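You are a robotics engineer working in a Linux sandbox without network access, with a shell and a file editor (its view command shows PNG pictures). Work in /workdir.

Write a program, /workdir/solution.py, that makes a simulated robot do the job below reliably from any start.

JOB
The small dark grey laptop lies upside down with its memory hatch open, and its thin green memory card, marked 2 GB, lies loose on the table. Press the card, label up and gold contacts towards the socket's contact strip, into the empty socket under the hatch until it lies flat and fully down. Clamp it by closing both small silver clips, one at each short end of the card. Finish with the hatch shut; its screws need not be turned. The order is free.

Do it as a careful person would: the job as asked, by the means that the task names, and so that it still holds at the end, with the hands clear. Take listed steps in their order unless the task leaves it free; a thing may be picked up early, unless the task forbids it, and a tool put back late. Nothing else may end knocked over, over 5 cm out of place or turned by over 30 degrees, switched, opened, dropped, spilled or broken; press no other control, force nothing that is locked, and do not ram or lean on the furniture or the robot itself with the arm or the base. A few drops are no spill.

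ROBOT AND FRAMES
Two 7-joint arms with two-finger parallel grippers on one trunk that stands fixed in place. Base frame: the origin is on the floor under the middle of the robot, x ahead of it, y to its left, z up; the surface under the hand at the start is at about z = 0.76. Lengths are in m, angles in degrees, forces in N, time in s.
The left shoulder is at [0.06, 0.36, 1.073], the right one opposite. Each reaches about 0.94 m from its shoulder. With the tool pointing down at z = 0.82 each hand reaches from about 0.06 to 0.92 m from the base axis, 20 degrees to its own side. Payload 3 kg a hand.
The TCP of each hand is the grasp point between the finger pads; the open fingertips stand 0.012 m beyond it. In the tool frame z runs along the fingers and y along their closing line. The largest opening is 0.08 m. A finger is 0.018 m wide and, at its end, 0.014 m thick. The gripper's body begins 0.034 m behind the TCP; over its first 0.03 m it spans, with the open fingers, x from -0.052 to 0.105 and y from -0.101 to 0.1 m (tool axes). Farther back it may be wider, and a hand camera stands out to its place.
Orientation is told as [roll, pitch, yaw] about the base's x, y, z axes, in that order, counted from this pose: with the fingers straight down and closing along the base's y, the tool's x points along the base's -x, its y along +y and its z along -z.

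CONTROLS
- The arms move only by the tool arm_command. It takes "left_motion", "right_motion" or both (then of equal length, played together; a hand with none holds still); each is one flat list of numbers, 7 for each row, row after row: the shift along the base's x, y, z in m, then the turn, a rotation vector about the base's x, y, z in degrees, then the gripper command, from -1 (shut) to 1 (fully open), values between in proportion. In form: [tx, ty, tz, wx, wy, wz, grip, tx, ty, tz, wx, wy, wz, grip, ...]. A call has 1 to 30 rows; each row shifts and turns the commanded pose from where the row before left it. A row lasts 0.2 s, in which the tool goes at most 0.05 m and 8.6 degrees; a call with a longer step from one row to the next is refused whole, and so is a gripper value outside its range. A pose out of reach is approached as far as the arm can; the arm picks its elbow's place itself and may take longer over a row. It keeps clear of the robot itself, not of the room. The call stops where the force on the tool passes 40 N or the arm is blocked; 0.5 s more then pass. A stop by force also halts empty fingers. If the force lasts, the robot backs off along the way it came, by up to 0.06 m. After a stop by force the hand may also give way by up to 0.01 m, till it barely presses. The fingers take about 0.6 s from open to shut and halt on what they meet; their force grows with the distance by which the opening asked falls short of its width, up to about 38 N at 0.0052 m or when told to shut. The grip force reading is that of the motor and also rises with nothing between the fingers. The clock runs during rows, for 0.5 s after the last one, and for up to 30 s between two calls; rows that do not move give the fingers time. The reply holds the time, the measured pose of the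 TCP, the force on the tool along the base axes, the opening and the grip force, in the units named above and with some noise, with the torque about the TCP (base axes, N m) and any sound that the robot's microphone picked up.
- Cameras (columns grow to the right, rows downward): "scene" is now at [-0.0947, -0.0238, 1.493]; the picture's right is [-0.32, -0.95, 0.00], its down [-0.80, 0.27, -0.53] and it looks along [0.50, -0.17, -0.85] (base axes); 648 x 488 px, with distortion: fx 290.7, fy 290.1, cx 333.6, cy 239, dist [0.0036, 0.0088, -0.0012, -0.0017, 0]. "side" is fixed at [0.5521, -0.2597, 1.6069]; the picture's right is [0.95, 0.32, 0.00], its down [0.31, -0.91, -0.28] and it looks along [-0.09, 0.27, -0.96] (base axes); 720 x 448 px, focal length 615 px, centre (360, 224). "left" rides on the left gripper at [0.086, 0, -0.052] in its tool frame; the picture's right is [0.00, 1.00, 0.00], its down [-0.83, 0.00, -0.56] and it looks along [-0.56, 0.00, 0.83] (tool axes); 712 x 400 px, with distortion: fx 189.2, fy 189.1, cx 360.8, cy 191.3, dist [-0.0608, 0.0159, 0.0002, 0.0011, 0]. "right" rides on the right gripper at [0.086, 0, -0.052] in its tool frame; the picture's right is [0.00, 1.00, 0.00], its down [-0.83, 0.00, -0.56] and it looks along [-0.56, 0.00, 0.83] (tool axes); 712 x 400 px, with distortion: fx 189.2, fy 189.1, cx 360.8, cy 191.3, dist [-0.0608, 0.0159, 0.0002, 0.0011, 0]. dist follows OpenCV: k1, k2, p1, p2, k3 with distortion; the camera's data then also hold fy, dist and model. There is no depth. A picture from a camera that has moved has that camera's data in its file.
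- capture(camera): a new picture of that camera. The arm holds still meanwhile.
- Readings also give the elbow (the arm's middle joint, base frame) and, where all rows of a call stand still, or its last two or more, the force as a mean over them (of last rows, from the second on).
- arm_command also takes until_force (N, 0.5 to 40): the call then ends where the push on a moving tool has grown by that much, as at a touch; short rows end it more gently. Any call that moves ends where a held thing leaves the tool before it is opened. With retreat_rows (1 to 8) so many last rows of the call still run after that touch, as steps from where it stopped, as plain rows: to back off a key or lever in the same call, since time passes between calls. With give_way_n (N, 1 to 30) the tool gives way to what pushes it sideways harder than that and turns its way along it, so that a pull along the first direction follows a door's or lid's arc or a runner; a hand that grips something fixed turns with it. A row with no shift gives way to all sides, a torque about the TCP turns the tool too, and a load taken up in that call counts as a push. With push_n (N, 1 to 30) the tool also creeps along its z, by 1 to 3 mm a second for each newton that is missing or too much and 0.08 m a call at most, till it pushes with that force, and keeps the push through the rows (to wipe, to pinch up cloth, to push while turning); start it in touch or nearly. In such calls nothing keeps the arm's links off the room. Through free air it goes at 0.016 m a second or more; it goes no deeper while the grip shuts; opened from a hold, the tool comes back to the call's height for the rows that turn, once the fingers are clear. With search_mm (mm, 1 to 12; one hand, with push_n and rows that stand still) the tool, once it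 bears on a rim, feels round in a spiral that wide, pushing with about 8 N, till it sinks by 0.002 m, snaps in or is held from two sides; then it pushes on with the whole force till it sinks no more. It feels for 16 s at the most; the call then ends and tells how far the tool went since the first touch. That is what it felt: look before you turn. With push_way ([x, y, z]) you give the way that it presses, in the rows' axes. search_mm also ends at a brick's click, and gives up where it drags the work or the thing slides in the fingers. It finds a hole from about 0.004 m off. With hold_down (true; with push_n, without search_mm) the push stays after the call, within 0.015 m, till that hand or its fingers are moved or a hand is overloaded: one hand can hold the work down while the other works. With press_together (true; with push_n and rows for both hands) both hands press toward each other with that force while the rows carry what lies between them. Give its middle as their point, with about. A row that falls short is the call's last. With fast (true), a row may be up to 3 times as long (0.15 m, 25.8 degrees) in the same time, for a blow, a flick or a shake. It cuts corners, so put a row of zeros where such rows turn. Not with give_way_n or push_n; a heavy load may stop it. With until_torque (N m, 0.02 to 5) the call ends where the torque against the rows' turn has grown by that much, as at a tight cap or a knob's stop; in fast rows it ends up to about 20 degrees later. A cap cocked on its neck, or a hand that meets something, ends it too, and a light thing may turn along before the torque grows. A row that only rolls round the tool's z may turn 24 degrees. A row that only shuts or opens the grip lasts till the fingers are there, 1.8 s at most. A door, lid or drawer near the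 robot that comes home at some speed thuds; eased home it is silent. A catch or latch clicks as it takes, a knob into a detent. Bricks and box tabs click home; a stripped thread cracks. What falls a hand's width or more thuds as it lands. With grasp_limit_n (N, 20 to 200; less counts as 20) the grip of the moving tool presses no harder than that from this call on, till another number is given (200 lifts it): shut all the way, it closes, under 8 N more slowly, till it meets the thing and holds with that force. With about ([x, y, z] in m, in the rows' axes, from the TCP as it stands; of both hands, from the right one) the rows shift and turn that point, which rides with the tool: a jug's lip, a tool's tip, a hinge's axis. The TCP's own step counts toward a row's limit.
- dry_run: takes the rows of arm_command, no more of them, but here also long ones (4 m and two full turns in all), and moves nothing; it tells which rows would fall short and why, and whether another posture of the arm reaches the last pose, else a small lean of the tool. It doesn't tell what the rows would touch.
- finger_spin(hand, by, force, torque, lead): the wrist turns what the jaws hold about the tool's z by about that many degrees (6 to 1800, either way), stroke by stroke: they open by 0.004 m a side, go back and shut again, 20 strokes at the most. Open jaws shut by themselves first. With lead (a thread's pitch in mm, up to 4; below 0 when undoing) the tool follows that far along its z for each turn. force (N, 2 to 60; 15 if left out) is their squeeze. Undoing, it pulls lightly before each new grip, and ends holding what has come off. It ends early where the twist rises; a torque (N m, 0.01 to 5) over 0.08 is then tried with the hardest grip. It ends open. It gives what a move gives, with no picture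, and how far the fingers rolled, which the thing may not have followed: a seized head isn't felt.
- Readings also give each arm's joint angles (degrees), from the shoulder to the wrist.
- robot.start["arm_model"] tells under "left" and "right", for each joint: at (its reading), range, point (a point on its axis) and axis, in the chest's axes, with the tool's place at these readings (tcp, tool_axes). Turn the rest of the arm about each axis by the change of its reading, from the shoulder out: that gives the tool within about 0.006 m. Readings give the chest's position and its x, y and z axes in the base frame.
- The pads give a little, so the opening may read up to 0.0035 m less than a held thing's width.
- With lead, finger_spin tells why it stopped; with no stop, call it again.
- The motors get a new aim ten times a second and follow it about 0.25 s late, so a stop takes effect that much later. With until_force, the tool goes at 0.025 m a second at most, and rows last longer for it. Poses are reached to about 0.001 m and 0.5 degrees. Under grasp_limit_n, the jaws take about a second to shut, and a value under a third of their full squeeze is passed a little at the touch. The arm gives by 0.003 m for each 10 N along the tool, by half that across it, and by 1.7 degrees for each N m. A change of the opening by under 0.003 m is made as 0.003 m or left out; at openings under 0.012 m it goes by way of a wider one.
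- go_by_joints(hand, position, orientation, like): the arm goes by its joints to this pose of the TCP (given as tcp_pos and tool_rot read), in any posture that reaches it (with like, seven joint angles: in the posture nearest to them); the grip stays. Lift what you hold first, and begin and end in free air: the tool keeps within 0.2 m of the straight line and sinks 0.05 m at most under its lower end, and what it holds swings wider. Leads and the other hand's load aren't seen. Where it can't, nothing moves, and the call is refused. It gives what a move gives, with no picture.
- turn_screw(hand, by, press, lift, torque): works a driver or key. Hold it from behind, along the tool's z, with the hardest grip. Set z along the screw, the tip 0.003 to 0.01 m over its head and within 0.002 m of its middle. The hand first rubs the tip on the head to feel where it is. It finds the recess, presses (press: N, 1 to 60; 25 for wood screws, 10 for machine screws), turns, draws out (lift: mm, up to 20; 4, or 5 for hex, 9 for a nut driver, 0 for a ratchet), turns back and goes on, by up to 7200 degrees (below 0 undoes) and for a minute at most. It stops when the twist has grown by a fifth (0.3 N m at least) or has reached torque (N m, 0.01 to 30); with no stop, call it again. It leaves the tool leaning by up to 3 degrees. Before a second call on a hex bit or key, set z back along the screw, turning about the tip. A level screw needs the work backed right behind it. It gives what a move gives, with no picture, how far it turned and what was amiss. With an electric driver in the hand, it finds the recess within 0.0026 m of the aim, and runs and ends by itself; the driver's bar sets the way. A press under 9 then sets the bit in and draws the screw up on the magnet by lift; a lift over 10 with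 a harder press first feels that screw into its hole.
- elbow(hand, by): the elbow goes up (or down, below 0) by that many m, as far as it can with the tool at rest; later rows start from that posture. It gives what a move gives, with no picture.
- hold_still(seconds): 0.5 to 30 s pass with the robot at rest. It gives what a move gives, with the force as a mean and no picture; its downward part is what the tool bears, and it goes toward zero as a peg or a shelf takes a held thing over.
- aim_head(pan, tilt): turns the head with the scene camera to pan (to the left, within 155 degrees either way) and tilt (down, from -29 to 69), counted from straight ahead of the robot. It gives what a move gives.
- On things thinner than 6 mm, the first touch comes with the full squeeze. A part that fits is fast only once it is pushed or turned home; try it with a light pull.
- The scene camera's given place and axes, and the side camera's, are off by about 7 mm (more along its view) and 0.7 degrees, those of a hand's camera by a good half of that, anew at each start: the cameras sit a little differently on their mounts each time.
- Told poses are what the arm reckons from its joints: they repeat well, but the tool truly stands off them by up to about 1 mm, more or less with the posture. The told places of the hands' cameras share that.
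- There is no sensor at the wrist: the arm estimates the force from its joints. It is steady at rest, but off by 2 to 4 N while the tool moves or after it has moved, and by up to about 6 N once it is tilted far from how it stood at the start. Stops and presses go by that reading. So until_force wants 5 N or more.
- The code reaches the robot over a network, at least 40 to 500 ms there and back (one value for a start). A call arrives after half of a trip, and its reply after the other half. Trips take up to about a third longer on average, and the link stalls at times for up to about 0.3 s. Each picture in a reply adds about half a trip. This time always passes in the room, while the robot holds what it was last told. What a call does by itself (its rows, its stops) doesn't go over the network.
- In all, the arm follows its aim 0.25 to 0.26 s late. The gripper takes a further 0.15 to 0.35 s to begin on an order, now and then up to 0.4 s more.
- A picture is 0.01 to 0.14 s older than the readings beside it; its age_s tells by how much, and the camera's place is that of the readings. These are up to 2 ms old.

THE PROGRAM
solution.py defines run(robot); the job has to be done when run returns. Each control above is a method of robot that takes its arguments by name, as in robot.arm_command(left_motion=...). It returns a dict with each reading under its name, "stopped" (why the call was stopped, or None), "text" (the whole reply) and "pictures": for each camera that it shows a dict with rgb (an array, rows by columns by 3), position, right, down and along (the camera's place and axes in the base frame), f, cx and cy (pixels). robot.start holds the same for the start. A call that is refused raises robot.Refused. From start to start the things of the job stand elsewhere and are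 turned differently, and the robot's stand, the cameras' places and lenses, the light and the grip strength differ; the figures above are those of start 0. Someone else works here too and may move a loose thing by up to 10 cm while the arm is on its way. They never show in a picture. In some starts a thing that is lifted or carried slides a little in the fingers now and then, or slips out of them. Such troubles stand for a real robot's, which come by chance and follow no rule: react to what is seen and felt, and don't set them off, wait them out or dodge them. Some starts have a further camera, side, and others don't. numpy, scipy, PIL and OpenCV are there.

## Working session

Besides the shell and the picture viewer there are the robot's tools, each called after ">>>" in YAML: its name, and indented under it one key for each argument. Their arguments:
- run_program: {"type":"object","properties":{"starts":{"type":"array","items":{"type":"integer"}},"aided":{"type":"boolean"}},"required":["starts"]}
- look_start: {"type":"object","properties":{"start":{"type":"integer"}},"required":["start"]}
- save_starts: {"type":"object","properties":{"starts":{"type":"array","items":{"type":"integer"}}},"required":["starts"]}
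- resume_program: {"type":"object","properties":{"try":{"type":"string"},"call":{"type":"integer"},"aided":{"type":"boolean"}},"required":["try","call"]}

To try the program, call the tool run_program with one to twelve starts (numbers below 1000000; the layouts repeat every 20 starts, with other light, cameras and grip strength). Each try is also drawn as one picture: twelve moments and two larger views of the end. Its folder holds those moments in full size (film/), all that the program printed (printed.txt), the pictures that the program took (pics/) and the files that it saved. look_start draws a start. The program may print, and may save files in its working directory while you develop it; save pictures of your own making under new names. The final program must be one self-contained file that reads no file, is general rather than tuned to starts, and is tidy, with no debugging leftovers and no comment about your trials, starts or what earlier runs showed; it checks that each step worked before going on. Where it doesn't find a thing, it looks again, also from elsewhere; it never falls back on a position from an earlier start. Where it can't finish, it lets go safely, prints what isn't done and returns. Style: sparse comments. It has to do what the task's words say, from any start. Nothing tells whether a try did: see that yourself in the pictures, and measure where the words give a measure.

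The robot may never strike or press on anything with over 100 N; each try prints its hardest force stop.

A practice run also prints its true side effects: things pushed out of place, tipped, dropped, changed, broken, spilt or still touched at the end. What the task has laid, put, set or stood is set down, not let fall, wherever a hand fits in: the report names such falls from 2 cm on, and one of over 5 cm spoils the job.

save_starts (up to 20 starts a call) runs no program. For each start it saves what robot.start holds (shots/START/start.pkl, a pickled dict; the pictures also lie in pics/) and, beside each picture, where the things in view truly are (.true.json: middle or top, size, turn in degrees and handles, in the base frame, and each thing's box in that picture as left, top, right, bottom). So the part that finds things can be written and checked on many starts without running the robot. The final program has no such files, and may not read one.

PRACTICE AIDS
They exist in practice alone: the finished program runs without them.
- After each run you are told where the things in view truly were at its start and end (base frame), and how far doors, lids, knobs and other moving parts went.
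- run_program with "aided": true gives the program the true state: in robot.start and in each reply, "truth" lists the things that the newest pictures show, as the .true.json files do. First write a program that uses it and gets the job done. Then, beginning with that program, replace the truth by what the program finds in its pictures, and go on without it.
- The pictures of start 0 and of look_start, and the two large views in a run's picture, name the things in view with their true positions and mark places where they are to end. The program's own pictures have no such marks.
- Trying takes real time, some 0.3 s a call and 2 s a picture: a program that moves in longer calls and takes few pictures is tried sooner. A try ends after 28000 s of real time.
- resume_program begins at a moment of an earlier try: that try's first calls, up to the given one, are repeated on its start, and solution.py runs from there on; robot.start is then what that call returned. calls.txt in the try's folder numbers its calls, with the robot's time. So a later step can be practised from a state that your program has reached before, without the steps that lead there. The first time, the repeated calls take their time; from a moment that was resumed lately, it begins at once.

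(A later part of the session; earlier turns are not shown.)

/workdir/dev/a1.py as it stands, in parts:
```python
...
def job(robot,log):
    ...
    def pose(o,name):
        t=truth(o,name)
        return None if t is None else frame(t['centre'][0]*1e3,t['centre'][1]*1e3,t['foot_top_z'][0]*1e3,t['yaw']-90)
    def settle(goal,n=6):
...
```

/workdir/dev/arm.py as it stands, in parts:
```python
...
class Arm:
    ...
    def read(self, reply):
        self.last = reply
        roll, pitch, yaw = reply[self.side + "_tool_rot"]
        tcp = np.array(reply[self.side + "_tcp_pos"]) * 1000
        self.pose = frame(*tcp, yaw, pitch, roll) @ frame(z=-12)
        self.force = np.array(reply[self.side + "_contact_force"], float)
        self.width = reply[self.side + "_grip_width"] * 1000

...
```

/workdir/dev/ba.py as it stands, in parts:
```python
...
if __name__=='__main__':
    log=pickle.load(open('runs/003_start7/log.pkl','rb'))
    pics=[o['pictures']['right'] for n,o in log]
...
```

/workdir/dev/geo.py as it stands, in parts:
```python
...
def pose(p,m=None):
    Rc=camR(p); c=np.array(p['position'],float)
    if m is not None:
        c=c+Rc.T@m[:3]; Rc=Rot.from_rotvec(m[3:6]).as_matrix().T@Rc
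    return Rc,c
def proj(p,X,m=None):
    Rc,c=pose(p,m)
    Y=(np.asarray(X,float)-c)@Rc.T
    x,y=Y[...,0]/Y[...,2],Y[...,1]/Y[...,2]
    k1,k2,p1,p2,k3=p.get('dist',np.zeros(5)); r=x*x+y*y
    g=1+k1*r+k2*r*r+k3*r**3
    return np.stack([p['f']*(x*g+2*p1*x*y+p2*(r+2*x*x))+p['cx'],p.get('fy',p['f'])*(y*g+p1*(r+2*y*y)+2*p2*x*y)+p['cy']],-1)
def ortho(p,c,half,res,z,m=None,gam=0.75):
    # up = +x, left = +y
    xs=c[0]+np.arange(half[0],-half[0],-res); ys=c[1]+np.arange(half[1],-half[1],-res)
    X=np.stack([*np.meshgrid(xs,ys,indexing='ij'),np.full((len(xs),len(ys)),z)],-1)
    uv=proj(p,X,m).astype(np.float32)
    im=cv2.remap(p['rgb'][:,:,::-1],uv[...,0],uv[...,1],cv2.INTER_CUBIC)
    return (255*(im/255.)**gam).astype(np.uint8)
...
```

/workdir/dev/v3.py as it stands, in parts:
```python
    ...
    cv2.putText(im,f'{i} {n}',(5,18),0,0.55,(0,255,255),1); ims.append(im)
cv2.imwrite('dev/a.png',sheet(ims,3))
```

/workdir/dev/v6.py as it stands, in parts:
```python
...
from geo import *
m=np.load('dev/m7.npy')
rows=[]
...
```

>>> run_program:
  starts: [19]
  aided: true

```text
start 19: the program ran to its end; ended at 3 s after 4 calls; force stops 0; side effects: none; picture: runs/024_start19/film.png
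truly, at the start (base frame, m): small laptop middle [0.62, 0.1, 0.773], turned 90.0 degrees; memory hatch middle [0.575, 0.1, 0.825], turned to 118.2 degrees (shut 0.0, open 120.0); kitchen scale tare button middle [0.434, 0.325, 0.779], slid to -0.0 (shut 0.0, open 0.002); kitchen scale middle [0.52, 0.38, 0.769], turned -90.0 degrees; memory module middle [0.46, 0.15, 0.762], turned 90.0 degrees; drinking glass middle [0.73, 0.56, 0.815], turned 90.0 degrees; pliers middle [0.847, -0.018, 0.768], turned 100.0 degrees; spray bottle trigger middle [1.048, -0.132, 0.985], turned to -0.0 degrees (shut 0.0, open 20.0)
truly, at the end (base frame, m): small laptop middle [0.62, 0.1, 0.773], turned 90.0 degrees; left memory clip middle [0.622, 0.06, 0.782], turned to 65.0 degrees (shut 0.0, open 65.0); right memory clip middle [0.622, 0.14, 0.782], turned to 65.0 degrees (shut 0.0, open 65.0); memory hatch middle [0.575, 0.1, 0.825], turned to 118.2 degrees (shut 0.0, open 120.0); kitchen scale tare button middle [0.434, 0.325, 0.779], slid to -0.0 (shut 0.0, open 0.002); kitchen scale middle [0.52, 0.38, 0.769], turned -90.0 degrees; spray bottle trigger middle [1.048, -0.132, 0.985], turned to -0.0 degrees (shut 0.0, open 20.0); memory module middle [0.46, 0.15, 0.762], turned 90.0 degrees; spray bottle middle [1.03, -0.1, 0.895], turned 120.0 degrees; pliers middle [0.847, -0.018, 0.768], turned 100.0 degrees; drinking glass middle [0.73, 0.56, 0.815], turned 90.0 degrees
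truly, parts that move: memory hatch turns from 0 (shut) to 120 (open) degrees: 118.2 at the start, 118.2 to 118.2 on the way, 118.2 at the end; kitchen scale tare button slides from 0 (shut) to 2 (open) mm: -0 at the start, -0 to -0 on the way, -0 at the end; spray bottle trigger turns from 0 (shut) to 20 (open) degrees: -0 at the start, -0 to -0 on the way, -0 at the end; left memory clip turns from 0 (shut) to 65 (open) degrees: 65 at the start, 65 to 65 on the way, 65 at the end; right memory clip turns from 0 (shut) to 65 (open) degrees: 65 at the start, 65 to 65 on the way, 65 at the end
['stopped', 'text', 'every row is in reach', 'truth', 'pictures'] None
every row is in reach
--
['stopped', 'text', 'truth', 'pictures'] None
right hand would fall short: row 2 (row 2: the arm is stretched; short by 0.323 m and 19.0 degrees; no clear posture reaches the last pose from here)
--
['stopped', 'text', 'truth', 'pictures'] None
right hand would fall short: row 1 (row 1: joint 7 at its end (1 is at the shoulder); short by 0.0 m and 24.0 degrees; another posture of the arm reaches the last pose)
--
['stopped', 'text', 'time', 'chest position', 'chest axes', 'head pan, tilt', 'truth', 'pictures'] None
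right hand out of reach, approached as far as the arm can: row 5 (row 5: the arm is stretched; short by 0.02 m and 0.0 degrees)
right joints allow a turn about the tool's z of: [110.0, -220.0]
--
```

```bash
cd /workdir && cat > dev/v7.py <<'EOF'
import sys; sys.path.insert(0,'dev')
from geo import *
m=np.load('dev/m7.npy')
log=pickle.load(open('runs/003_start7/log.pkl','rb'))
pics=[o['pictures']['right'] for n,o in log]
L=np.array([0.47,0.05])
def grid(im,c,half,res,step=10):
    im=im.copy()
    for x in range(-200,200,step):
        r=int(round((c[0]+half[0]-L[0]-x*1e-3)/res))
        if 0<=r<im.shape[0]: cv2.line(im,(0,r),(12,r),(0,255,255),1); cv2.putText(im,str(x),(14,r+4),0,0.4,(0,255,255),1)
    for y in range(-200,200,step):
        q=int(round((c[1]+half[1]-L[1]-y*1e-3)/res))
        if 0<=q<im.shape[1]: cv2.line(im,(q,0),(q,12),(0,255,255),1); cv2.putText(im,str(y),(q-10,25),0,0.4,(0,255,255),1)
    return im
c=L; half=[0.1,0.14]; res=0.00016
ims=[];W=[]
for p in pics:
    xs=c[0]+np.arange(half[0],-half[0],-res); ys=c[1]+np.arange(half[1],-half[1],-res)
    X=np.stack([*np.meshgrid(xs,ys,indexing='ij'),np.full((len(xs),len(ys)),0.786)],-1)[::8,::8]
    uv=proj(p,X,m); Rc,cc=pose(p,m); d=(X-cc); z=d@Rc[2]
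    w=((uv[...,1]>3)&(uv[...,1]<245)&(uv[...,0]>20)&(uv[...,0]<690)&(z>0.02))*(abs(d[...,2])/np.linalg.norm(d,axis=-1)/z**2)**4
    # hatch occlusion
    n=np.array([np.sin(np.radians(118.2)),0,-np.cos(np.radians(118.2))]); P=np.array([0.445,0.05,0.787])
    t=((P-cc)@n)/(d@n); H=cc+t[...,None]*d-P; r=H@np.array([np.cos(np.radians(118.2)),0,np.sin(np.radians(118.2))])
    w=w*~((t>0)&(t<1.02)&(r>-0.003)&(r<0.092)&(abs(H[...,1])<0.062))
    im=ortho(p,c,half,res,0.786,m).astype(np.float32); w=cv2.resize(w.astype(np.float32),im.shape[1::-1])
    if not ims: ims=[im*0,w*0+1e-9]
    ims[0]+=im*w[...,None]; ims[1]+=w
im=(ims[0]/ims[1][...,None]).astype(np.uint8)
cv2.imwrite('dev/a.png',grid(im,c,half,res))
EOF
python3 dev/v7.py
```

```text
(no output)
```

View /workdir/dev/a.png

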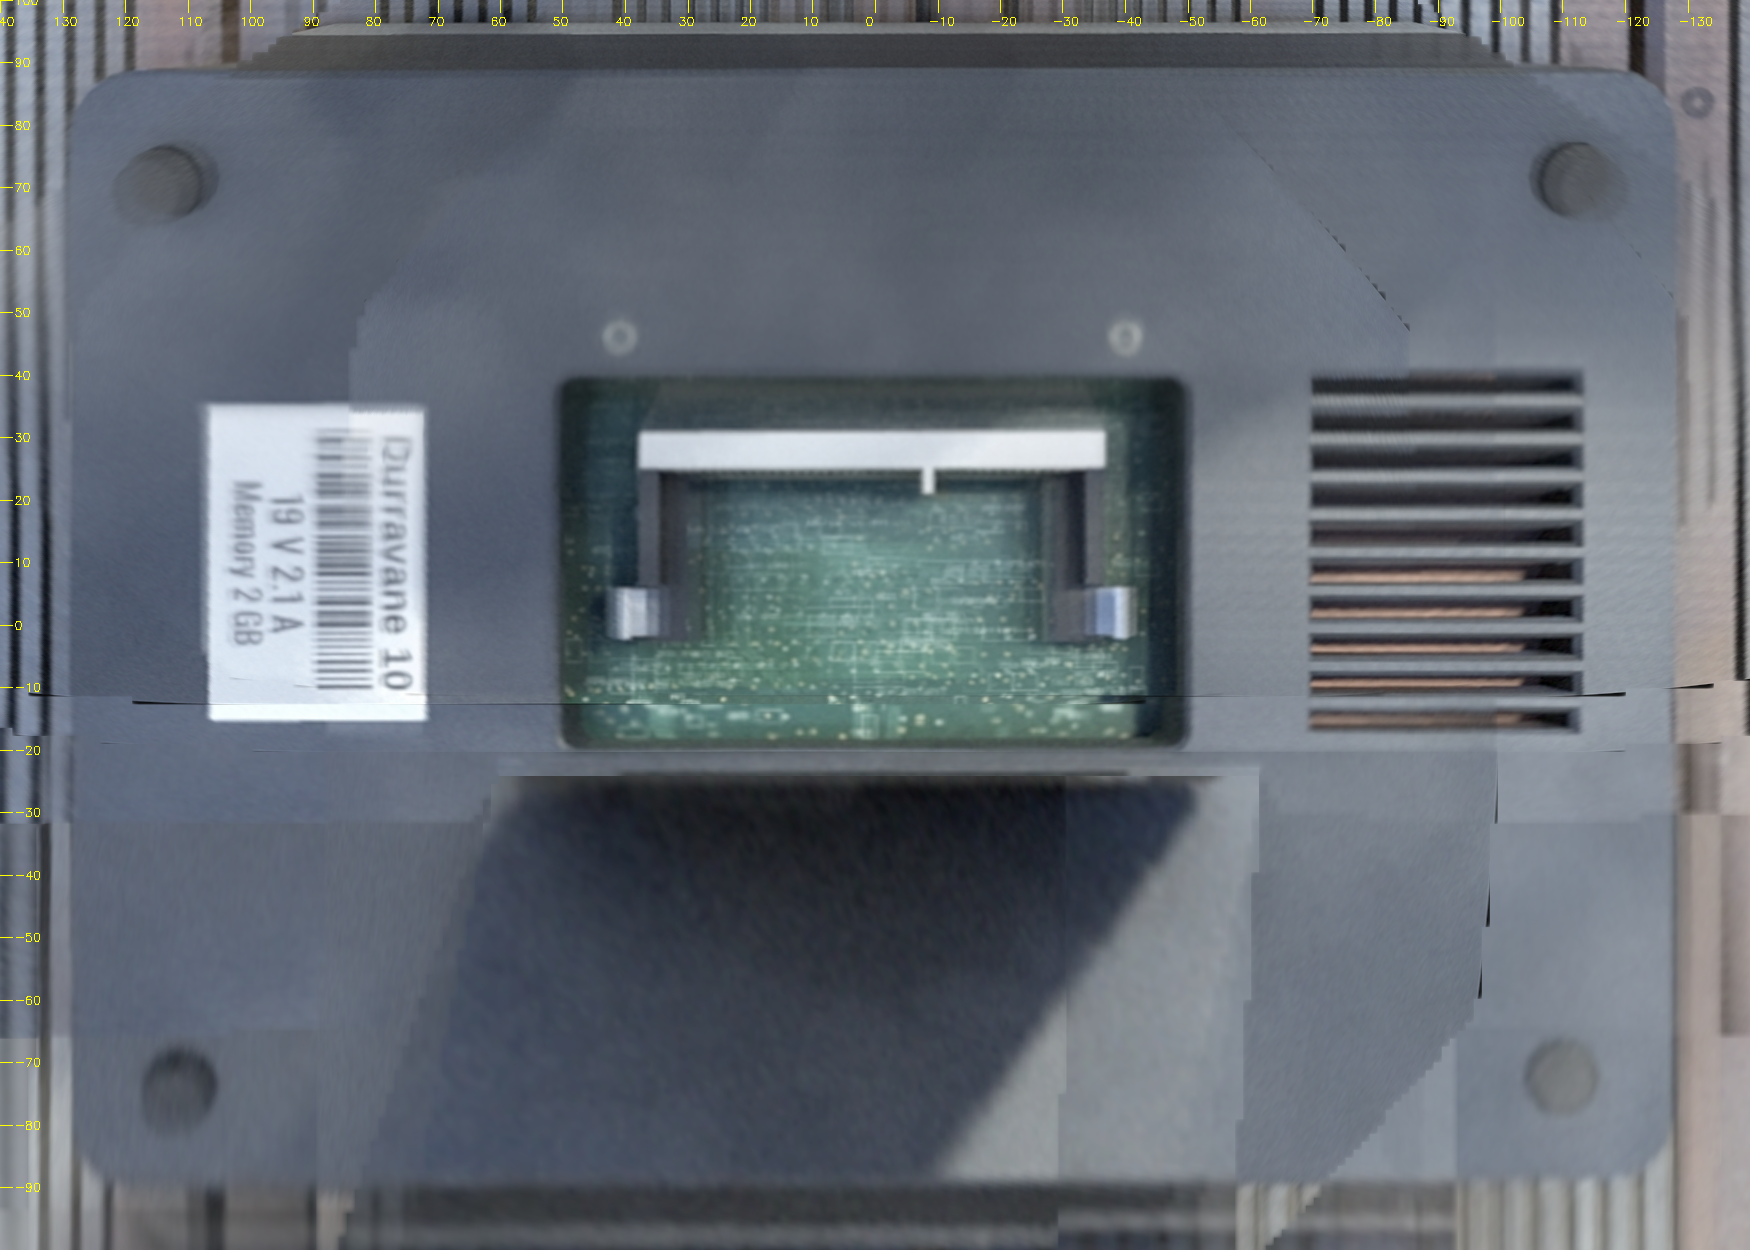

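```bash
cd /workdir && mkdir -p src && cat > src/a_geo.py <<'EOF'
"""Seats the memory card in the laptop, closes both clips and shuts the hatch.

Lengths are in mm and angles in degrees. Poses are 4 x 4 matrices.
Laptop frame: on the table under its middle, x from the hinge to the contact strip.
Card frame: under its middle, x towards the gold contacts.
Hand frame: between the fingertips, z towards the wrist, x away from the camera.
"""
from collections import namedtuple

import cv2
import numpy as np
from numpy.linalg import inv, norm
from scipy.ndimage import gaussian_filter1d
from scipy.optimize import least_squares
from scipy.spatial.transform import Rotation


def frame(x=0, y=0, z=0, yaw=0, pitch=0, roll=0):
    pose = np.eye(4)
    pose[:3, :3] = Rotation.from_euler("ZYX", [yaw, pitch, roll], degrees=True).as_matrix()
    pose[:3, 3] = x, y, z
    return pose


def parts(pose):
    """The inverse of frame()."""
    return np.r_[pose[:3, 3], Rotation.from_matrix(pose[:3, :3]).as_euler("ZYX", degrees=True)]


def place(pose, points):
    return np.asarray(points, float) @ pose[:3, :3].T + pose[:3, 3]


def between(start, end):
    """The shift and the rotation vector that lead from one pose to another."""
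    turn = Rotation.from_matrix(end[:3, :3] @ start[:3, :3].T)
    return end[:3, 3] - start[:3, 3], turn.as_rotvec(degrees=True)


EOF
cat > src/b_model.py <<'EOF'
TABLE = 760
GREY, YELLOW, GREEN = range(3)

# A rectangle of one colour. Those with a contrast (channel, sign) give edges to fit.
Patch = namedtuple("Patch", "x0 x1 y0 y1 z colour contrast", defaults=[None])
Box = namedtuple("Box", "pose low high")

LAPTOP = [
    Patch(-20, 89, -128, 128, 26, (70, 72, 78)),
    Patch(-89, -20, 85, 128, 26, (70, 72, 78)),
    Patch(-89, -20, -128, -85, 26, (70, 72, 78)),
    Patch(-17, 41, -113, -70, 26, (58, 56, 58)),
    Patch(-20, 40, -50, 50, 26, (25, 32, 32), (GREY, -1)),
    Patch(-15, 22, -42, 42, 17, (48, 75, 60)),
    Patch(25, 31, -37.5, 37.5, 24.3, (200, 200, 200), (GREY, 1)),
    Patch(-15, 35, 71.5, 106.5, 26.1, (195, 195, 198), (GREY, 1)),
]
CARD = [
    Patch(-15, 15, -33.8, 33.8, 2.4, (48, 92, 62), (GREEN, 1)),
    Patch(11.9, 15, -32, 32, 2.4, (185, 155, 65), (YELLOW, 1)),
    Patch(-11.1, 8.7, -31.2, 31.2, 3.8, (52, 52, 58)),
    Patch(-9.2, 5.6, -20.35, 20.35, 3.8, (195, 195, 198), (GREY, 1)),
]


def hand_boxes(hand, width):
    half = width / 2
    boxes = [Box(hand, (-23, -103, 44), (31, 103, 130)), Box(hand, (20, -22, 58), (54, 22, 100))]
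    for side in (hand, hand @ frame(yaw=180)):
        boxes += [Box(side, (-9.5, half, 0), (9.5, half + 14.5, 20)),
                  Box(side, (-10.5, half + 4, 12), (10.5, half + 27, 46))]
    return boxes


def hatch_box(laptop, angle=118):
    return Box(laptop @ frame(-25, 0, 27, pitch=-angle), (-1, -57, -2), (84, 57, 3))


def card_box(card):
    return Box(card, (-15.5, -34.3, 0), (15.5, 34.3, 4.2))


EOF
cat > src/c_vision.py <<'EOF'
def channels(rgb):
    """Log brightness, yellowness and greenness, which a shadow leaves nearly unchanged."""
    r, g, b = np.moveaxis(np.log(np.float32(rgb) + 12), -1, 0)
    return np.stack([(r + g + b) / 3, (r + g) / 2 - b, g - (r + b) / 2], -1)


def sample(image, pixels):
    return cv2.remap(image, np.float32(pixels), None, cv2.INTER_LINEAR, borderMode=cv2.BORDER_REPLICATE)


class View:
    """One picture of a hand camera. `mount` is how that camera sits off its told place."""

    def __init__(self, picture, hand, width):
        self.picture, self.hand = picture, hand
        self.told = np.eye(4)
        axes = np.transpose([picture["right"], picture["down"], picture["along"]])
        self.told[:3, :3] = Rotation.from_matrix(axes).as_matrix()
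        self.told[:3, 3] = np.array(picture["position"]) * 1000
        self.image = channels(picture["rgb"])
        self.boxes = hand_boxes(hand, width)

    def project(self, points, mount):
        p = self.picture
        x, y, z = np.moveaxis(place(inv(self.told @ mount), points), -1, 0)
        x, y = x / np.maximum(z, 1), y / np.maximum(z, 1)
        k1, k2, p1, p2, k3 = p.get("dist", np.zeros(5))
        r = x * x + y * y
        gain = 1 + r * (k1 + r * (k2 + r * k3))
        u = x * gain + 2 * p1 * x * y + p2 * (r + 2 * x * x)
        v = y * gain + 2 * p2 * x * y + p1 * (r + 2 * y * y)
        return np.stack([p["f"] * u + p["cx"], p.get("fy", p["f"]) * v + p["cy"]], -1)

    def shows(self, points, mount, boxes=()):
        pixels = self.project(points, mount)
        seen = np.all((pixels > 3) & (pixels < np.array(self.image.shape[1::-1]) - 4), -1)
        for box in [*self.boxes, *boxes]:
            eye = (inv(box.pose) @ self.told @ mount)[:3, 3]
            ray = place(inv(box.pose), points) - eye + 1e-9
            a, b = (box.low - eye) / ray, (box.high - eye) / ray
            enter, leave = np.minimum(a, b).max(-1), np.maximum(a, b).min(-1)
            seen &= (enter > leave) | (enter > 0.99) | (leave < 0)
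        return seen


def band_pass(image, valid, fine, coarse):
    def blur(sigma):
        weight = cv2.GaussianBlur(valid, None, sigma)[..., None] + 1e-4
        return cv2.GaussianBlur(image * valid[..., None], None, sigma) / weight
    return (blur(fine) - blur(coarse)) * valid[..., None] * np.float32([1, 1.2, 2.5])


def grid(reach, cell):
    n = int(np.ceil(reach / cell))
    x, y = np.mgrid[-n:n + 1, -n:n + 1] * cell
    return np.stack([x, y, 0 * x], -1)


def search(view, mount, model, around, reach, yaws, cell, boxes=()):
    """Correlates the drawn model with the rectified picture; gives the best score and pose."""
    radius = max(np.hypot(max(-p.x0, p.x1), max(-p.y0, p.y1)) for p in model)
    spots = place(around @ frame(z=model[-1].z), grid(reach + radius, cell))
    valid = np.float32(view.shows(spots, mount, boxes))
    image = band_pass(sample(view.image, view.project(spots, mount)), valid, 1, 7)
    energy = (image ** 2).sum(-1)
    best = (-1, around)
    for yaw in yaws:
        x, y, _ = np.moveaxis(place(frame(yaw=-yaw), grid(radius, cell / 3)), -1, 0)
        drawing, mask = np.zeros((*x.shape, 3), np.float32), np.zeros(x.shape, np.float32)
        for p in model:
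            inside = (x >= p.x0) & (x <= p.x1) & (y >= p.y0) & (y <= p.y1)
            drawing[inside], mask[inside] = channels(p.colour), 1
        size = grid(radius, cell).shape[:2]
        drawing = cv2.resize(band_pass(drawing, mask, 3, 21), size, interpolation=cv2.INTER_AREA)
        mask = cv2.resize(mask, size, interpolation=cv2.INTER_AREA)
        own = (drawing ** 2).sum()
        local = np.maximum(cv2.matchTemplate(energy, mask, cv2.TM_CCORR), 0)
        score = cv2.matchTemplate(image, drawing, cv2.TM_CCORR) / np.sqrt(own * (local + 0.05 * own))
        at = np.array(np.unravel_index(score.argmax(), score.shape))
        if score.max() > best[0]:
            best = (score.max(), around @ frame(*(at - (len(score) - 1) / 2) * cell, yaw=yaw))
    return best


Marks = namedtuple("Marks", "points pixels normals share")


def find_edges(view, mount, model, pose, reach, boxes=()):
    """Looks across each edge of the model, within `reach` pixels, for its step in the picture."""
    points, inward, along, contrast = [], [], [], []
    for p in (p for p in model if p.contrast):
        corners = np.array([[p.x0, p.y0, p.z], [p.x1, p.y0, p.z], [p.x1, p.y1, p.z], [p.x0, p.y1, p.z]])
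        for a, b in zip(corners, np.roll(corners, -1, 0)):
            way = (b - a) / norm(b - a)
            n = int(np.clip(norm(b - a) / 1.2, 3, 14))
            points += list(a + np.linspace(0.18, 0.82, n)[:, None] * (b - a))
            along += [way] * n
            inward += [np.cross([0, 0, 1], way)] * n
            contrast += [p.contrast] * n
    points, contrast = np.array(points), np.array(contrast)
    pixels, ahead, inner = (view.project(place(pose, points + d), mount) for d in (0, along, inward))
    tangent = (ahead - pixels) / (norm(ahead - pixels, axis=1, keepdims=True) + 1e-9)
    normal = tangent[:, ::-1] * [1, -1]
    normal *= np.sign(((inner - pixels) * normal).sum(1, keepdims=True))
    steps = np.arange(-reach - 2, reach + 2.01, 0.25)
    line = pixels[:, None] + steps[:, None] * normal[:, None]
    profile = np.mean([sample(view.image, line + t * tangent[:, None]) for t in (-1, 0, 1)], 0)
    rows = np.arange(len(points))
    profile = profile[rows, :, contrast[:, 0]]
    linear = np.where(contrast[:, :1] == GREY, np.exp(profile), profile)
    slope = gaussian_filter1d(linear, 2.5, axis=1, order=1) * contrast[:, 1:]
    peak = (slope * np.exp(-0.4 * (steps / reach) ** 2))[:, 8:-8].argmax(1) + 8
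    for _ in range(2):
        peak += np.argmax([slope[rows, peak + d] for d in (-1, 0, 1)], 0) - 1
    left, top, right = (slope[rows, peak + d] for d in (-1, 0, 1))
    offset = steps[peak] + 0.25 * np.clip(0.5 * (right - left) / (2 * top - left - right + 1e-9), -1, 1)
    rise = (profile[rows, peak + 6] - profile[rows, peak - 6]) * contrast[:, 1]
    shown = view.shows(place(pose, points), mount, boxes)
    good = shown & (top >= np.maximum(left, right)) & (rise > np.array([0.2, 0.12, 0.07])[contrast[:, 0]])
    found = pixels + offset[:, None] * normal
    share = (good & (abs(offset) < 1)).sum() / max(shown.sum(), 30)
    return Marks(points[good], found[good], normal[good], share)


def misfit(view, mount, pose, marks):
    return ((view.project(place(pose, marks.points), mount) - marks.pixels) * marks.normals).sum(1)


def solve(misfits, spread, start, scale):
    """Robust least squares on pixel misfits, with a normal prior of that spread."""
    def residuals(values):
        e = misfits(values * spread) / scale
        return np.r_[0.5 * np.sign(e) * np.sqrt(np.log1p(e * e)), values]
    return least_squares(residuals, start / spread, max_nfev=25, ftol=1e-4).x * spread


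def fit(view, mount, model, guess, spread, boxes=(), reaches=(4, 2.5, 1.5, 1.5)):
    """Refines a pose; `spread` tells how far it may be off along and about its own axes."""
    spread, change = np.array(spread) + 1e-4, np.zeros(6)
    for reach in reaches:
        marks = find_edges(view, mount, model, guess @ frame(*change), reach, boxes)
        change = solve(lambda c: misfit(view, mount, guess @ frame(*c), marks), spread, change, reach / 4)
    pose = guess @ frame(*change)
    return pose, find_edges(view, mount, model, pose, 1.5, boxes)


EOF
cat > dev/data.py <<'EOF'
import pickle, glob, re, sys, time
exec(''.join(open('/workdir/src/'+f).read() for f in ('a_geo.py','b_model.py','c_vision.py')))
np.set_printoptions(precision=2,suppress=True,linewidth=220)
def runs(pat=('019','023')):
    for d in sorted(glob.glob('/workdir/runs/*/log.pkl')):
        if d.split('/')[-2][:3] in pat: yield d.split('/')[-2], pickle.load(open(d,'rb'))
def view(o): return View(list(o['pictures'].values())[0],o['hand'],o['width'])
def true(o,name):
    for t in o['truth']:
        if t['name']==name: return frame(t['centre'][0]*1e3,t['centre'][1]*1e3,t['foot_top_z'][0]*1e3,t['yaw']-90)
def draw(v,mount,items,zoom=4,pad=25,size=None,gam=0.7):
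    im=(255*(v.picture['rgb'][:,:,::-1]/255.)**gam).astype(np.uint8)
    uv=np.vstack([v.project(place(pose,[[x,y,p.z] for p in model if p.contrast for x in (p.x0,p.x1) for y in (p.y0,p.y1)]),mount) for model,pose,marks in items])
    c=(uv.min(0)+uv.max(0))/2; w,h=size or (620,330)
    zoom=min(w/(np.ptp(uv[:,0])+pad),h/(np.ptp(uv[:,1])+pad))
    M=np.array([[zoom,0,w/2-zoom*c[0]],[0,zoom,h/2-zoom*c[1]]])
    im=cv2.warpAffine(im,M,(w,h),flags=cv2.INTER_CUBIC)
    T=lambda q:(np.asarray(q)*zoom+M[:,2])
    for model,pose,marks in items:
        for p in model:
            if p.contrast:
                for x in (p.x0,p.x1):
                    for y in (p.y0,p.y1):
                        q=T(v.project(place(pose,[x,y,p.z]),mount)); cv2.drawMarker(im,(int(round(q[0])),int(round(q[1]))),(255,0,255),0,7)
        if marks is not None:
            e=misfit(v,mount,pose,marks)
            for q,r in zip(T(marks.pixels),e): cv2.circle(im,(int(round(q[0])),int(round(q[1]))),1,(0,255,0) if abs(r)<0.6 else (0,0,255),-1)
    return im
def sheet(ims,cols,name='/workdir/dev/a.png'):
    ims=list(ims)
    while len(ims)%cols: ims.append(ims[0]*0)
    cv2.imwrite(name,np.vstack([np.hstack(ims[i:i+cols]) for i in range(0,len(ims),cols)]))
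def label(im,t): cv2.putText(im,t,(4,14),0,0.45,(0,255,255),1); return im
EOF
cat > dev/t2.py <<'EOF'
exec(open('/workdir/dev/data.py').read())
I=np.eye(4)
for name,log in runs():
    o=log[0][1]; v=view(o); L=true(o,'small laptop'); C=true(o,'memory module')
    t=time.time()
    s,P=search(v,I,LAPTOP,frame(520,0,760),300,np.arange(3,360,6),3)
    t1=time.time()-t
    s0,P0=search(v,I,LAPTOP,frame(520,0,760),300,np.arange(45,320,6),3)
    t=time.time()
    sc,Q=search(v,I,CARD,frame(450,0,760),250,np.arange(5,360,10),1.5,[hatch_box(L)])
    t2=time.time()-t
    s2,Q2=search(v,I,CARD,frame(450,0,760),250,np.arange(5,360,10),1.5,[hatch_box(L),Box(C,(-25,-45,0),(25,45,10))])
    print(name,'%.2f (%.2f)'%(s,s0),parts(inv(L)@P)[[0,1,3]],'card %.2f (%.2f)'%(sc,s2),parts(inv(C)@Q)[[0,1,3]],parts(inv(L)@Q2)[[0,1,3]],'%.1f %.1f'%(t1,t2))
EOF
python3 dev/t2.py
```

```text
019_start0 0.60 (0.35) [-5.  2. -3.] card 0.72 (0.39) [-2.   1.5  5. ] [  30.    12.5 -175. ] 1.7 0.9
019_start1 0.60 (0.37) [-1. -8. -3.] card 0.73 (0.50) [-1.  -8.5  5. ] [154. 175.   5.] 1.7 0.9
019_start2 0.68 (0.49) [-2. -6.  3.] card 0.69 (0.38) [ 1.  -3.5  5. ] [  33.   -22.5 -175. ] 1.6 0.9
023_start10 0.69 (0.47) [ -5. -11.   3.] card 0.66 (0.41) [ -0.5 -10.    5. ] [-85.5 104.5 175. ] 1.7 0.9
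023_start11 0.55 (0.43) [-1. -1.  3.] card 0.70 (0.48) [ 2. -3.  5.] [163.  65.   5.] 1.6 0.9
023_start13 0.60 (0.36) [-1.  1.  3.] card 0.69 (0.50) [-5.5  5.   5. ] [170.5  68.5   5. ] 1.6 0.9
023_start14 0.68 (0.38) [-1.  1. -3.] card 0.72 (0.49) [5.  0.5 5. ] [166.   62.5   5. ] 1.6 0.9
023_start16 0.65 (0.44) [-5.  2.  3.] card 0.72 (0.42) [-3.5  1.5  5. ] [12. 71. 95.] 1.6 0.9
023_start19 0.70 (0.43) [-7. -1. -3.] card 0.70 (0.43) [-1.  0. -5.] [ 31.  -7. 175.] 1.6 0.9
023_start3 0.68 (0.42) [-4.  0.  3.] card 0.69 (0.40) [ 0.5 -2.   5. ] [  32.5   12.  -175. ] 1.6 0.9
023_start4 0.61 (0.38) [-1.  4.  3.] card 0.64 (0.43) [-7.   6.5  5. ] [167.5  70.    5. ] 1.5 0.9
023_start5 0.48 (0.34) [1. 2. 3.] card 0.74 (0.35) [-3.5  4.5  5. ] [  33.   17. -175.] 1.6 0.9
023_start6 0.55 (0.37) [0. 1. 3.] card 0.72 (0.47) [1.5 2.  5. ] [150.5 287.5   5. ] 1.6 0.9
023_start8 0.73 (0.48) [0. 4. 3.] card 0.73 (0.47) [0. 5. 5.] [165.5  71.5   5. ] 1.6 0.9
023_start9 0.72 (0.47) [-5. -5. -3.] card 0.71 (0.39) [-2.  -5.5  5. ] [ 30. -20. 175.] 1.6 0.9
```

```bash
cd /workdir && ls . src dev runs | head -120 && cat src/a_geo.py src/b_model.py src/c_vision.py
```

```text
.:
dev
pics
runs
shots
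solution.py
src
start0
summ.py

dev:
a.png
a1.py
arm.py
b.png
ba.py
c.png
camt.py
counter.txt
crop.py
data.py
e1.py
e10.py
e11.py
e12.py
e13.py
e14.py
e2.py
e3.py
e4.py
e5.py
e6.py
e7.py
e8.py
e9.py
geo.py
head.py
lib0.py
m7.npy
m_left.png
m_right.png
m_scene.png
m_side.png
mont.py
t1.py
t2.py
v1.py
v2.py
v3.py
v4.py
v5.py
v6.py
v7.py

runs:
002_start7
003_start7
004_start7
005_start7
006_start7
007_start7
008_start7
009_start7
010_start7
011_start7
012_start7
013_start7
014_start7
015_start7
016_start7
017_start7
019_start0
019_start1
019_start2
020_start1
021_start1
022_start1
023_start10
023_start11
023_start13
023_start14
023_start16
023_start19
023_start3
023_start4
023_start5
023_start6
023_start8
023_start9
024_start19

src:
a_geo.py
b_model.py
c_vision.py
"""Seats the memory card in the laptop, closes both clips and shuts the hatch.

Lengths are in mm and angles in degrees. Poses are 4 x 4 matrices.
Laptop frame: on the table under its middle, x from the hinge to the contact strip.
Card frame: under its middle, x towards the gold contacts.
Hand frame: between the fingertips, z towards the wrist, x away from the camera.
"""
from collections import namedtuple

import cv2
import numpy as np
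from numpy.linalg import inv, norm
from scipy.ndimage import gaussian_filter1d
from scipy.optimize import least_squares
from scipy.spatial.transform import Rotation


def frame(x=0, y=0, z=0, yaw=0, pitch=0, roll=0):
    pose = np.eye(4)
    pose[:3, :3] = Rotation.from_euler("ZYX", [yaw, pitch, roll], degrees=True).as_matrix()
    pose[:3, 3] = x, y, z
    return pose


def parts(pose):
    """The inverse of frame()."""
    return np.r_[pose[:3, 3], Rotation.from_matrix(pose[:3, :3]).as_euler("ZYX", degrees=True)]


def place(pose, points):
    return np.asarray(points, float) @ pose[:3, :3].T + pose[:3, 3]


def between(start, end):
    """The shift and the rotation vector that lead from one pose to another."""
    turn = Rotation.from_matrix(end[:3, :3] @ start[:3, :3].T)
    return end[:3, 3] - start[:3, 3], turn.as_rotvec(degrees=True)


TABLE = 760
GREY, YELLOW, GREEN = range(3)

# A rectangle of one colour. Those with a contrast (channel, sign) give edges to fit.
Patch = namedtuple("Patch", "x0 x1 y0 y1 z colour contrast", defaults=[None])
Box = namedtuple("Box", "pose low high")

LAPTOP = [
    Patch(-20, 89, -128, 128, 26, (70, 72, 78)),
    Patch(-89, -20, 85, 128, 26, (70, 72, 78)),
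    Patch(-89, -20, -128, -85, 26, (70, 72, 78)),
    Patch(-17, 41, -113, -70, 26, (58, 56, 58)),
    Patch(-20, 40, -50, 50, 26, (25, 32, 32), (GREY, -1)),
    Patch(-15, 22, -42, 42, 17, (48, 75, 60)),
    Patch(25, 31, -37.5, 37.5, 24.3, (200, 200, 200), (GREY, 1)),
    Patch(-15, 35, 71.5, 106.5, 26.1, (195, 195, 198), (GREY, 1)),
]
CARD = [
    Patch(-15, 15, -33.8, 33.8, 2.4, (48, 92, 62), (GREEN, 1)),
    Patch(11.9, 15, -32, 32, 2.4, (185, 155, 65), (YELLOW, 1)),
    Patch(-11.1, 8.7, -31.2, 31.2, 3.8, (52, 52, 58)),
    Patch(-9.2, 5.6, -20.35, 20.35, 3.8, (195, 195, 198), (GREY, 1)),
]


def hand_boxes(hand, width):
    half = width / 2
    boxes = [Box(hand, (-23, -103, 44), (31, 103, 130)), Box(hand, (20, -22, 58), (54, 22, 100))]
    for side in (hand, hand @ frame(yaw=180)):
        boxes += [Box(side, (-9.5, half, 0), (9.5, half + 14.5, 20)),
                  Box(side, (-10.5, half + 4, 12), (10.5, half + 27, 46))]
    return boxes


def hatch_box(laptop, angle=118):
    return Box(laptop @ frame(-25, 0, 27, pitch=-angle), (-1, -57, -2), (84, 57, 3))


def card_box(card):
    return Box(card, (-15.5, -34.3, 0), (15.5, 34.3, 4.2))


def channels(rgb):
    """Log brightness, yellowness and greenness, which a shadow leaves nearly unchanged."""
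    r, g, b = np.moveaxis(np.log(np.float32(rgb) + 12), -1, 0)
    return np.stack([(r + g + b) / 3, (r + g) / 2 - b, g - (r + b) / 2], -1)


def sample(image, pixels):
    return cv2.remap(image, np.float32(pixels), None, cv2.INTER_LINEAR, borderMode=cv2.BORDER_REPLICATE)


class View:
    """One picture of a hand camera. `mount` is how that camera sits off its told place."""

    def __init__(self, picture, hand, width):
        self.picture, self.hand = picture, hand
        self.told = np.eye(4)
        axes = np.transpose([picture["right"], picture["down"], picture["along"]])
        self.told[:3, :3] = Rotation.from_matrix(axes).as_matrix()
        self.told[:3, 3] = np.array(picture["position"]) * 1000
        self.image = channels(picture["rgb"])
        self.boxes = hand_boxes(hand, width)

    def project(self, points, mount):
        p = self.picture
        x, y, z = np.moveaxis(place(inv(self.told @ mount), points), -1, 0)
        x, y = x / np.maximum(z, 1), y / np.maximum(z, 1)
        k1, k2, p1, p2, k3 = p.get("dist", np.zeros(5))
        r = x * x + y * y
        gain = 1 + r * (k1 + r * (k2 + r * k3))
        u = x * gain + 2 * p1 * x * y + p2 * (r + 2 * x * x)
        v = y * gain + 2 * p2 * x * y + p1 * (r + 2 * y * y)
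        return np.stack([p["f"] * u + p["cx"], p.get("fy", p["f"]) * v + p["cy"]], -1)

    def shows(self, points, mount, boxes=()):
        pixels = self.project(points, mount)
        seen = np.all((pixels > 3) & (pixels < np.array(self.image.shape[1::-1]) - 4), -1)
        for box in [*self.boxes, *boxes]:
            eye = (inv(box.pose) @ self.told @ mount)[:3, 3]
            ray = place(inv(box.pose), points) - eye + 1e-9
            a, b = (box.low - eye) / ray, (box.high - eye) / ray
            enter, leave = np.minimum(a, b).max(-1), np.maximum(a, b).min(-1)
            seen &= (enter > leave) | (enter > 0.99) | (leave < 0)
        return seen


def band_pass(image, valid, fine, coarse):
    def blur(sigma):
        weight = cv2.GaussianBlur(valid, None, sigma)[..., None] + 1e-4
        return cv2.GaussianBlur(image * valid[..., None], None, sigma) / weight
    return (blur(fine) - blur(coarse)) * valid[..., None] * np.float32([1, 1.2, 2.5])


def grid(reach, cell):
    n = int(np.ceil(reach / cell))
    x, y = np.mgrid[-n:n + 1, -n:n + 1] * cell
    return np.stack([x, y, 0 * x], -1)


def search(view, mount, model, around, reach, yaws, cell, boxes=()):
    """Correlates the drawn model with the rectified picture; gives the best score and pose."""
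    radius = max(np.hypot(max(-p.x0, p.x1), max(-p.y0, p.y1)) for p in model)
    spots = place(around @ frame(z=model[-1].z), grid(reach + radius, cell))
    valid = np.float32(view.shows(spots, mount, boxes))
    image = band_pass(sample(view.image, view.project(spots, mount)), valid, 1, 7)
    energy = (image ** 2).sum(-1)
    best = (-1, around)
    for yaw in yaws:
        x, y, _ = np.moveaxis(place(frame(yaw=-yaw), grid(radius, cell / 3)), -1, 0)
        drawing, mask = np.zeros((*x.shape, 3), np.float32), np.zeros(x.shape, np.float32)
        for p in model:
            inside = (x >= p.x0) & (x <= p.x1) & (y >= p.y0) & (y <= p.y1)
            drawing[inside], mask[inside] = channels(p.colour), 1
        size = grid(radius, cell).shape[:2]
        drawing = cv2.resize(band_pass(drawing, mask, 3, 21), size, interpolation=cv2.INTER_AREA)
        mask = cv2.resize(mask, size, interpolation=cv2.INTER_AREA)
        own = (drawing ** 2).sum()
        local = np.maximum(cv2.matchTemplate(energy, mask, cv2.TM_CCORR), 0)
        score = cv2.matchTemplate(image, drawing, cv2.TM_CCORR) / np.sqrt(own * (local + 0.05 * own))
        at = np.array(np.unravel_index(score.argmax(), score.shape))
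        if score.max() > best[0]:
            best = (score.max(), around @ frame(*(at - (len(score) - 1) / 2) * cell, yaw=yaw))
    return best


Marks = namedtuple("Marks", "points pixels normals share")


def find_edges(view, mount, model, pose, reach, boxes=()):
    """Looks across each edge of the model, within `reach` pixels, for its step in the picture."""
    points, inward, along, contrast = [], [], [], []
    for p in (p for p in model if p.contrast):
        corners = np.array([[p.x0, p.y0, p.z], [p.x1, p.y0, p.z], [p.x1, p.y1, p.z], [p.x0, p.y1, p.z]])
        for a, b in zip(corners, np.roll(corners, -1, 0)):
            way = (b - a) / norm(b - a)
            n = int(np.clip(norm(b - a) / 1.2, 3, 14))
            points += list(a + np.linspace(0.18, 0.82, n)[:, None] * (b - a))
            along += [way] * n
            inward += [np.cross([0, 0, 1], way)] * n
            contrast += [p.contrast] * n
    points, contrast = np.array(points), np.array(contrast)
    pixels, ahead, inner = (view.project(place(pose, points + d), mount) for d in (0, along, inward))
    tangent = (ahead - pixels) / (norm(ahead - pixels, axis=1, keepdims=True) + 1e-9)
    normal = tangent[:, ::-1] * [1, -1]
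    normal *= np.sign(((inner - pixels) * normal).sum(1, keepdims=True))
    steps = np.arange(-reach - 2, reach + 2.01, 0.25)
    line = pixels[:, None] + steps[:, None] * normal[:, None]
    profile = np.mean([sample(view.image, line + t * tangent[:, None]) for t in (-1, 0, 1)], 0)
    rows = np.arange(len(points))
    profile = profile[rows, :, contrast[:, 0]]
    linear = np.where(contrast[:, :1] == GREY, np.exp(profile), profile)
    slope = gaussian_filter1d(linear, 2.5, axis=1, order=1) * contrast[:, 1:]
    peak = (slope * np.exp(-0.4 * (steps / reach) ** 2))[:, 8:-8].argmax(1) + 8
    for _ in range(2):
        peak += np.argmax([slope[rows, peak + d] for d in (-1, 0, 1)], 0) - 1
    left, top, right = (slope[rows, peak + d] for d in (-1, 0, 1))
    offset = steps[peak] + 0.25 * np.clip(0.5 * (right - left) / (2 * top - left - right + 1e-9), -1, 1)
    rise = (profile[rows, peak + 6] - profile[rows, peak - 6]) * contrast[:, 1]
    shown = view.shows(place(pose, points), mount, boxes)
    good = shown & (top >= np.maximum(left, right)) & (rise > np.array([0.2, 0.12, 0.07])[contrast[:, 0]])
    found = pixels + offset[:, None] * normal
    share = (good & (abs(offset) < 1)).sum() / max(shown.sum(), 30)
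    return Marks(points[good], found[good], normal[good], share)


def misfit(view, mount, pose, marks):
    return ((view.project(place(pose, marks.points), mount) - marks.pixels) * marks.normals).sum(1)


def solve(misfits, spread, start, scale):
    """Robust least squares on pixel misfits, with a normal prior of that spread."""
    def residuals(values):
        e = misfits(values * spread) / scale
        return np.r_[0.5 * np.sign(e) * np.sqrt(np.log1p(e * e)), values]
    return least_squares(residuals, start / spread, max_nfev=25, ftol=1e-4).x * spread


def fit(view, mount, model, guess, spread, boxes=(), reaches=(4, 2.5, 1.5, 1.5)):
    """Refines a pose; `spread` tells how far it may be off along and about its own axes."""
    spread, change = np.array(spread) + 1e-4, np.zeros(6)
    for reach in reaches:
        marks = find_edges(view, mount, model, guess @ frame(*change), reach, boxes)
        change = solve(lambda c: misfit(view, mount, guess @ frame(*c), marks), spread, change, reach / 4)
    pose = guess @ frame(*change)
    return pose, find_edges(view, mount, model, pose, 1.5, boxes)
```

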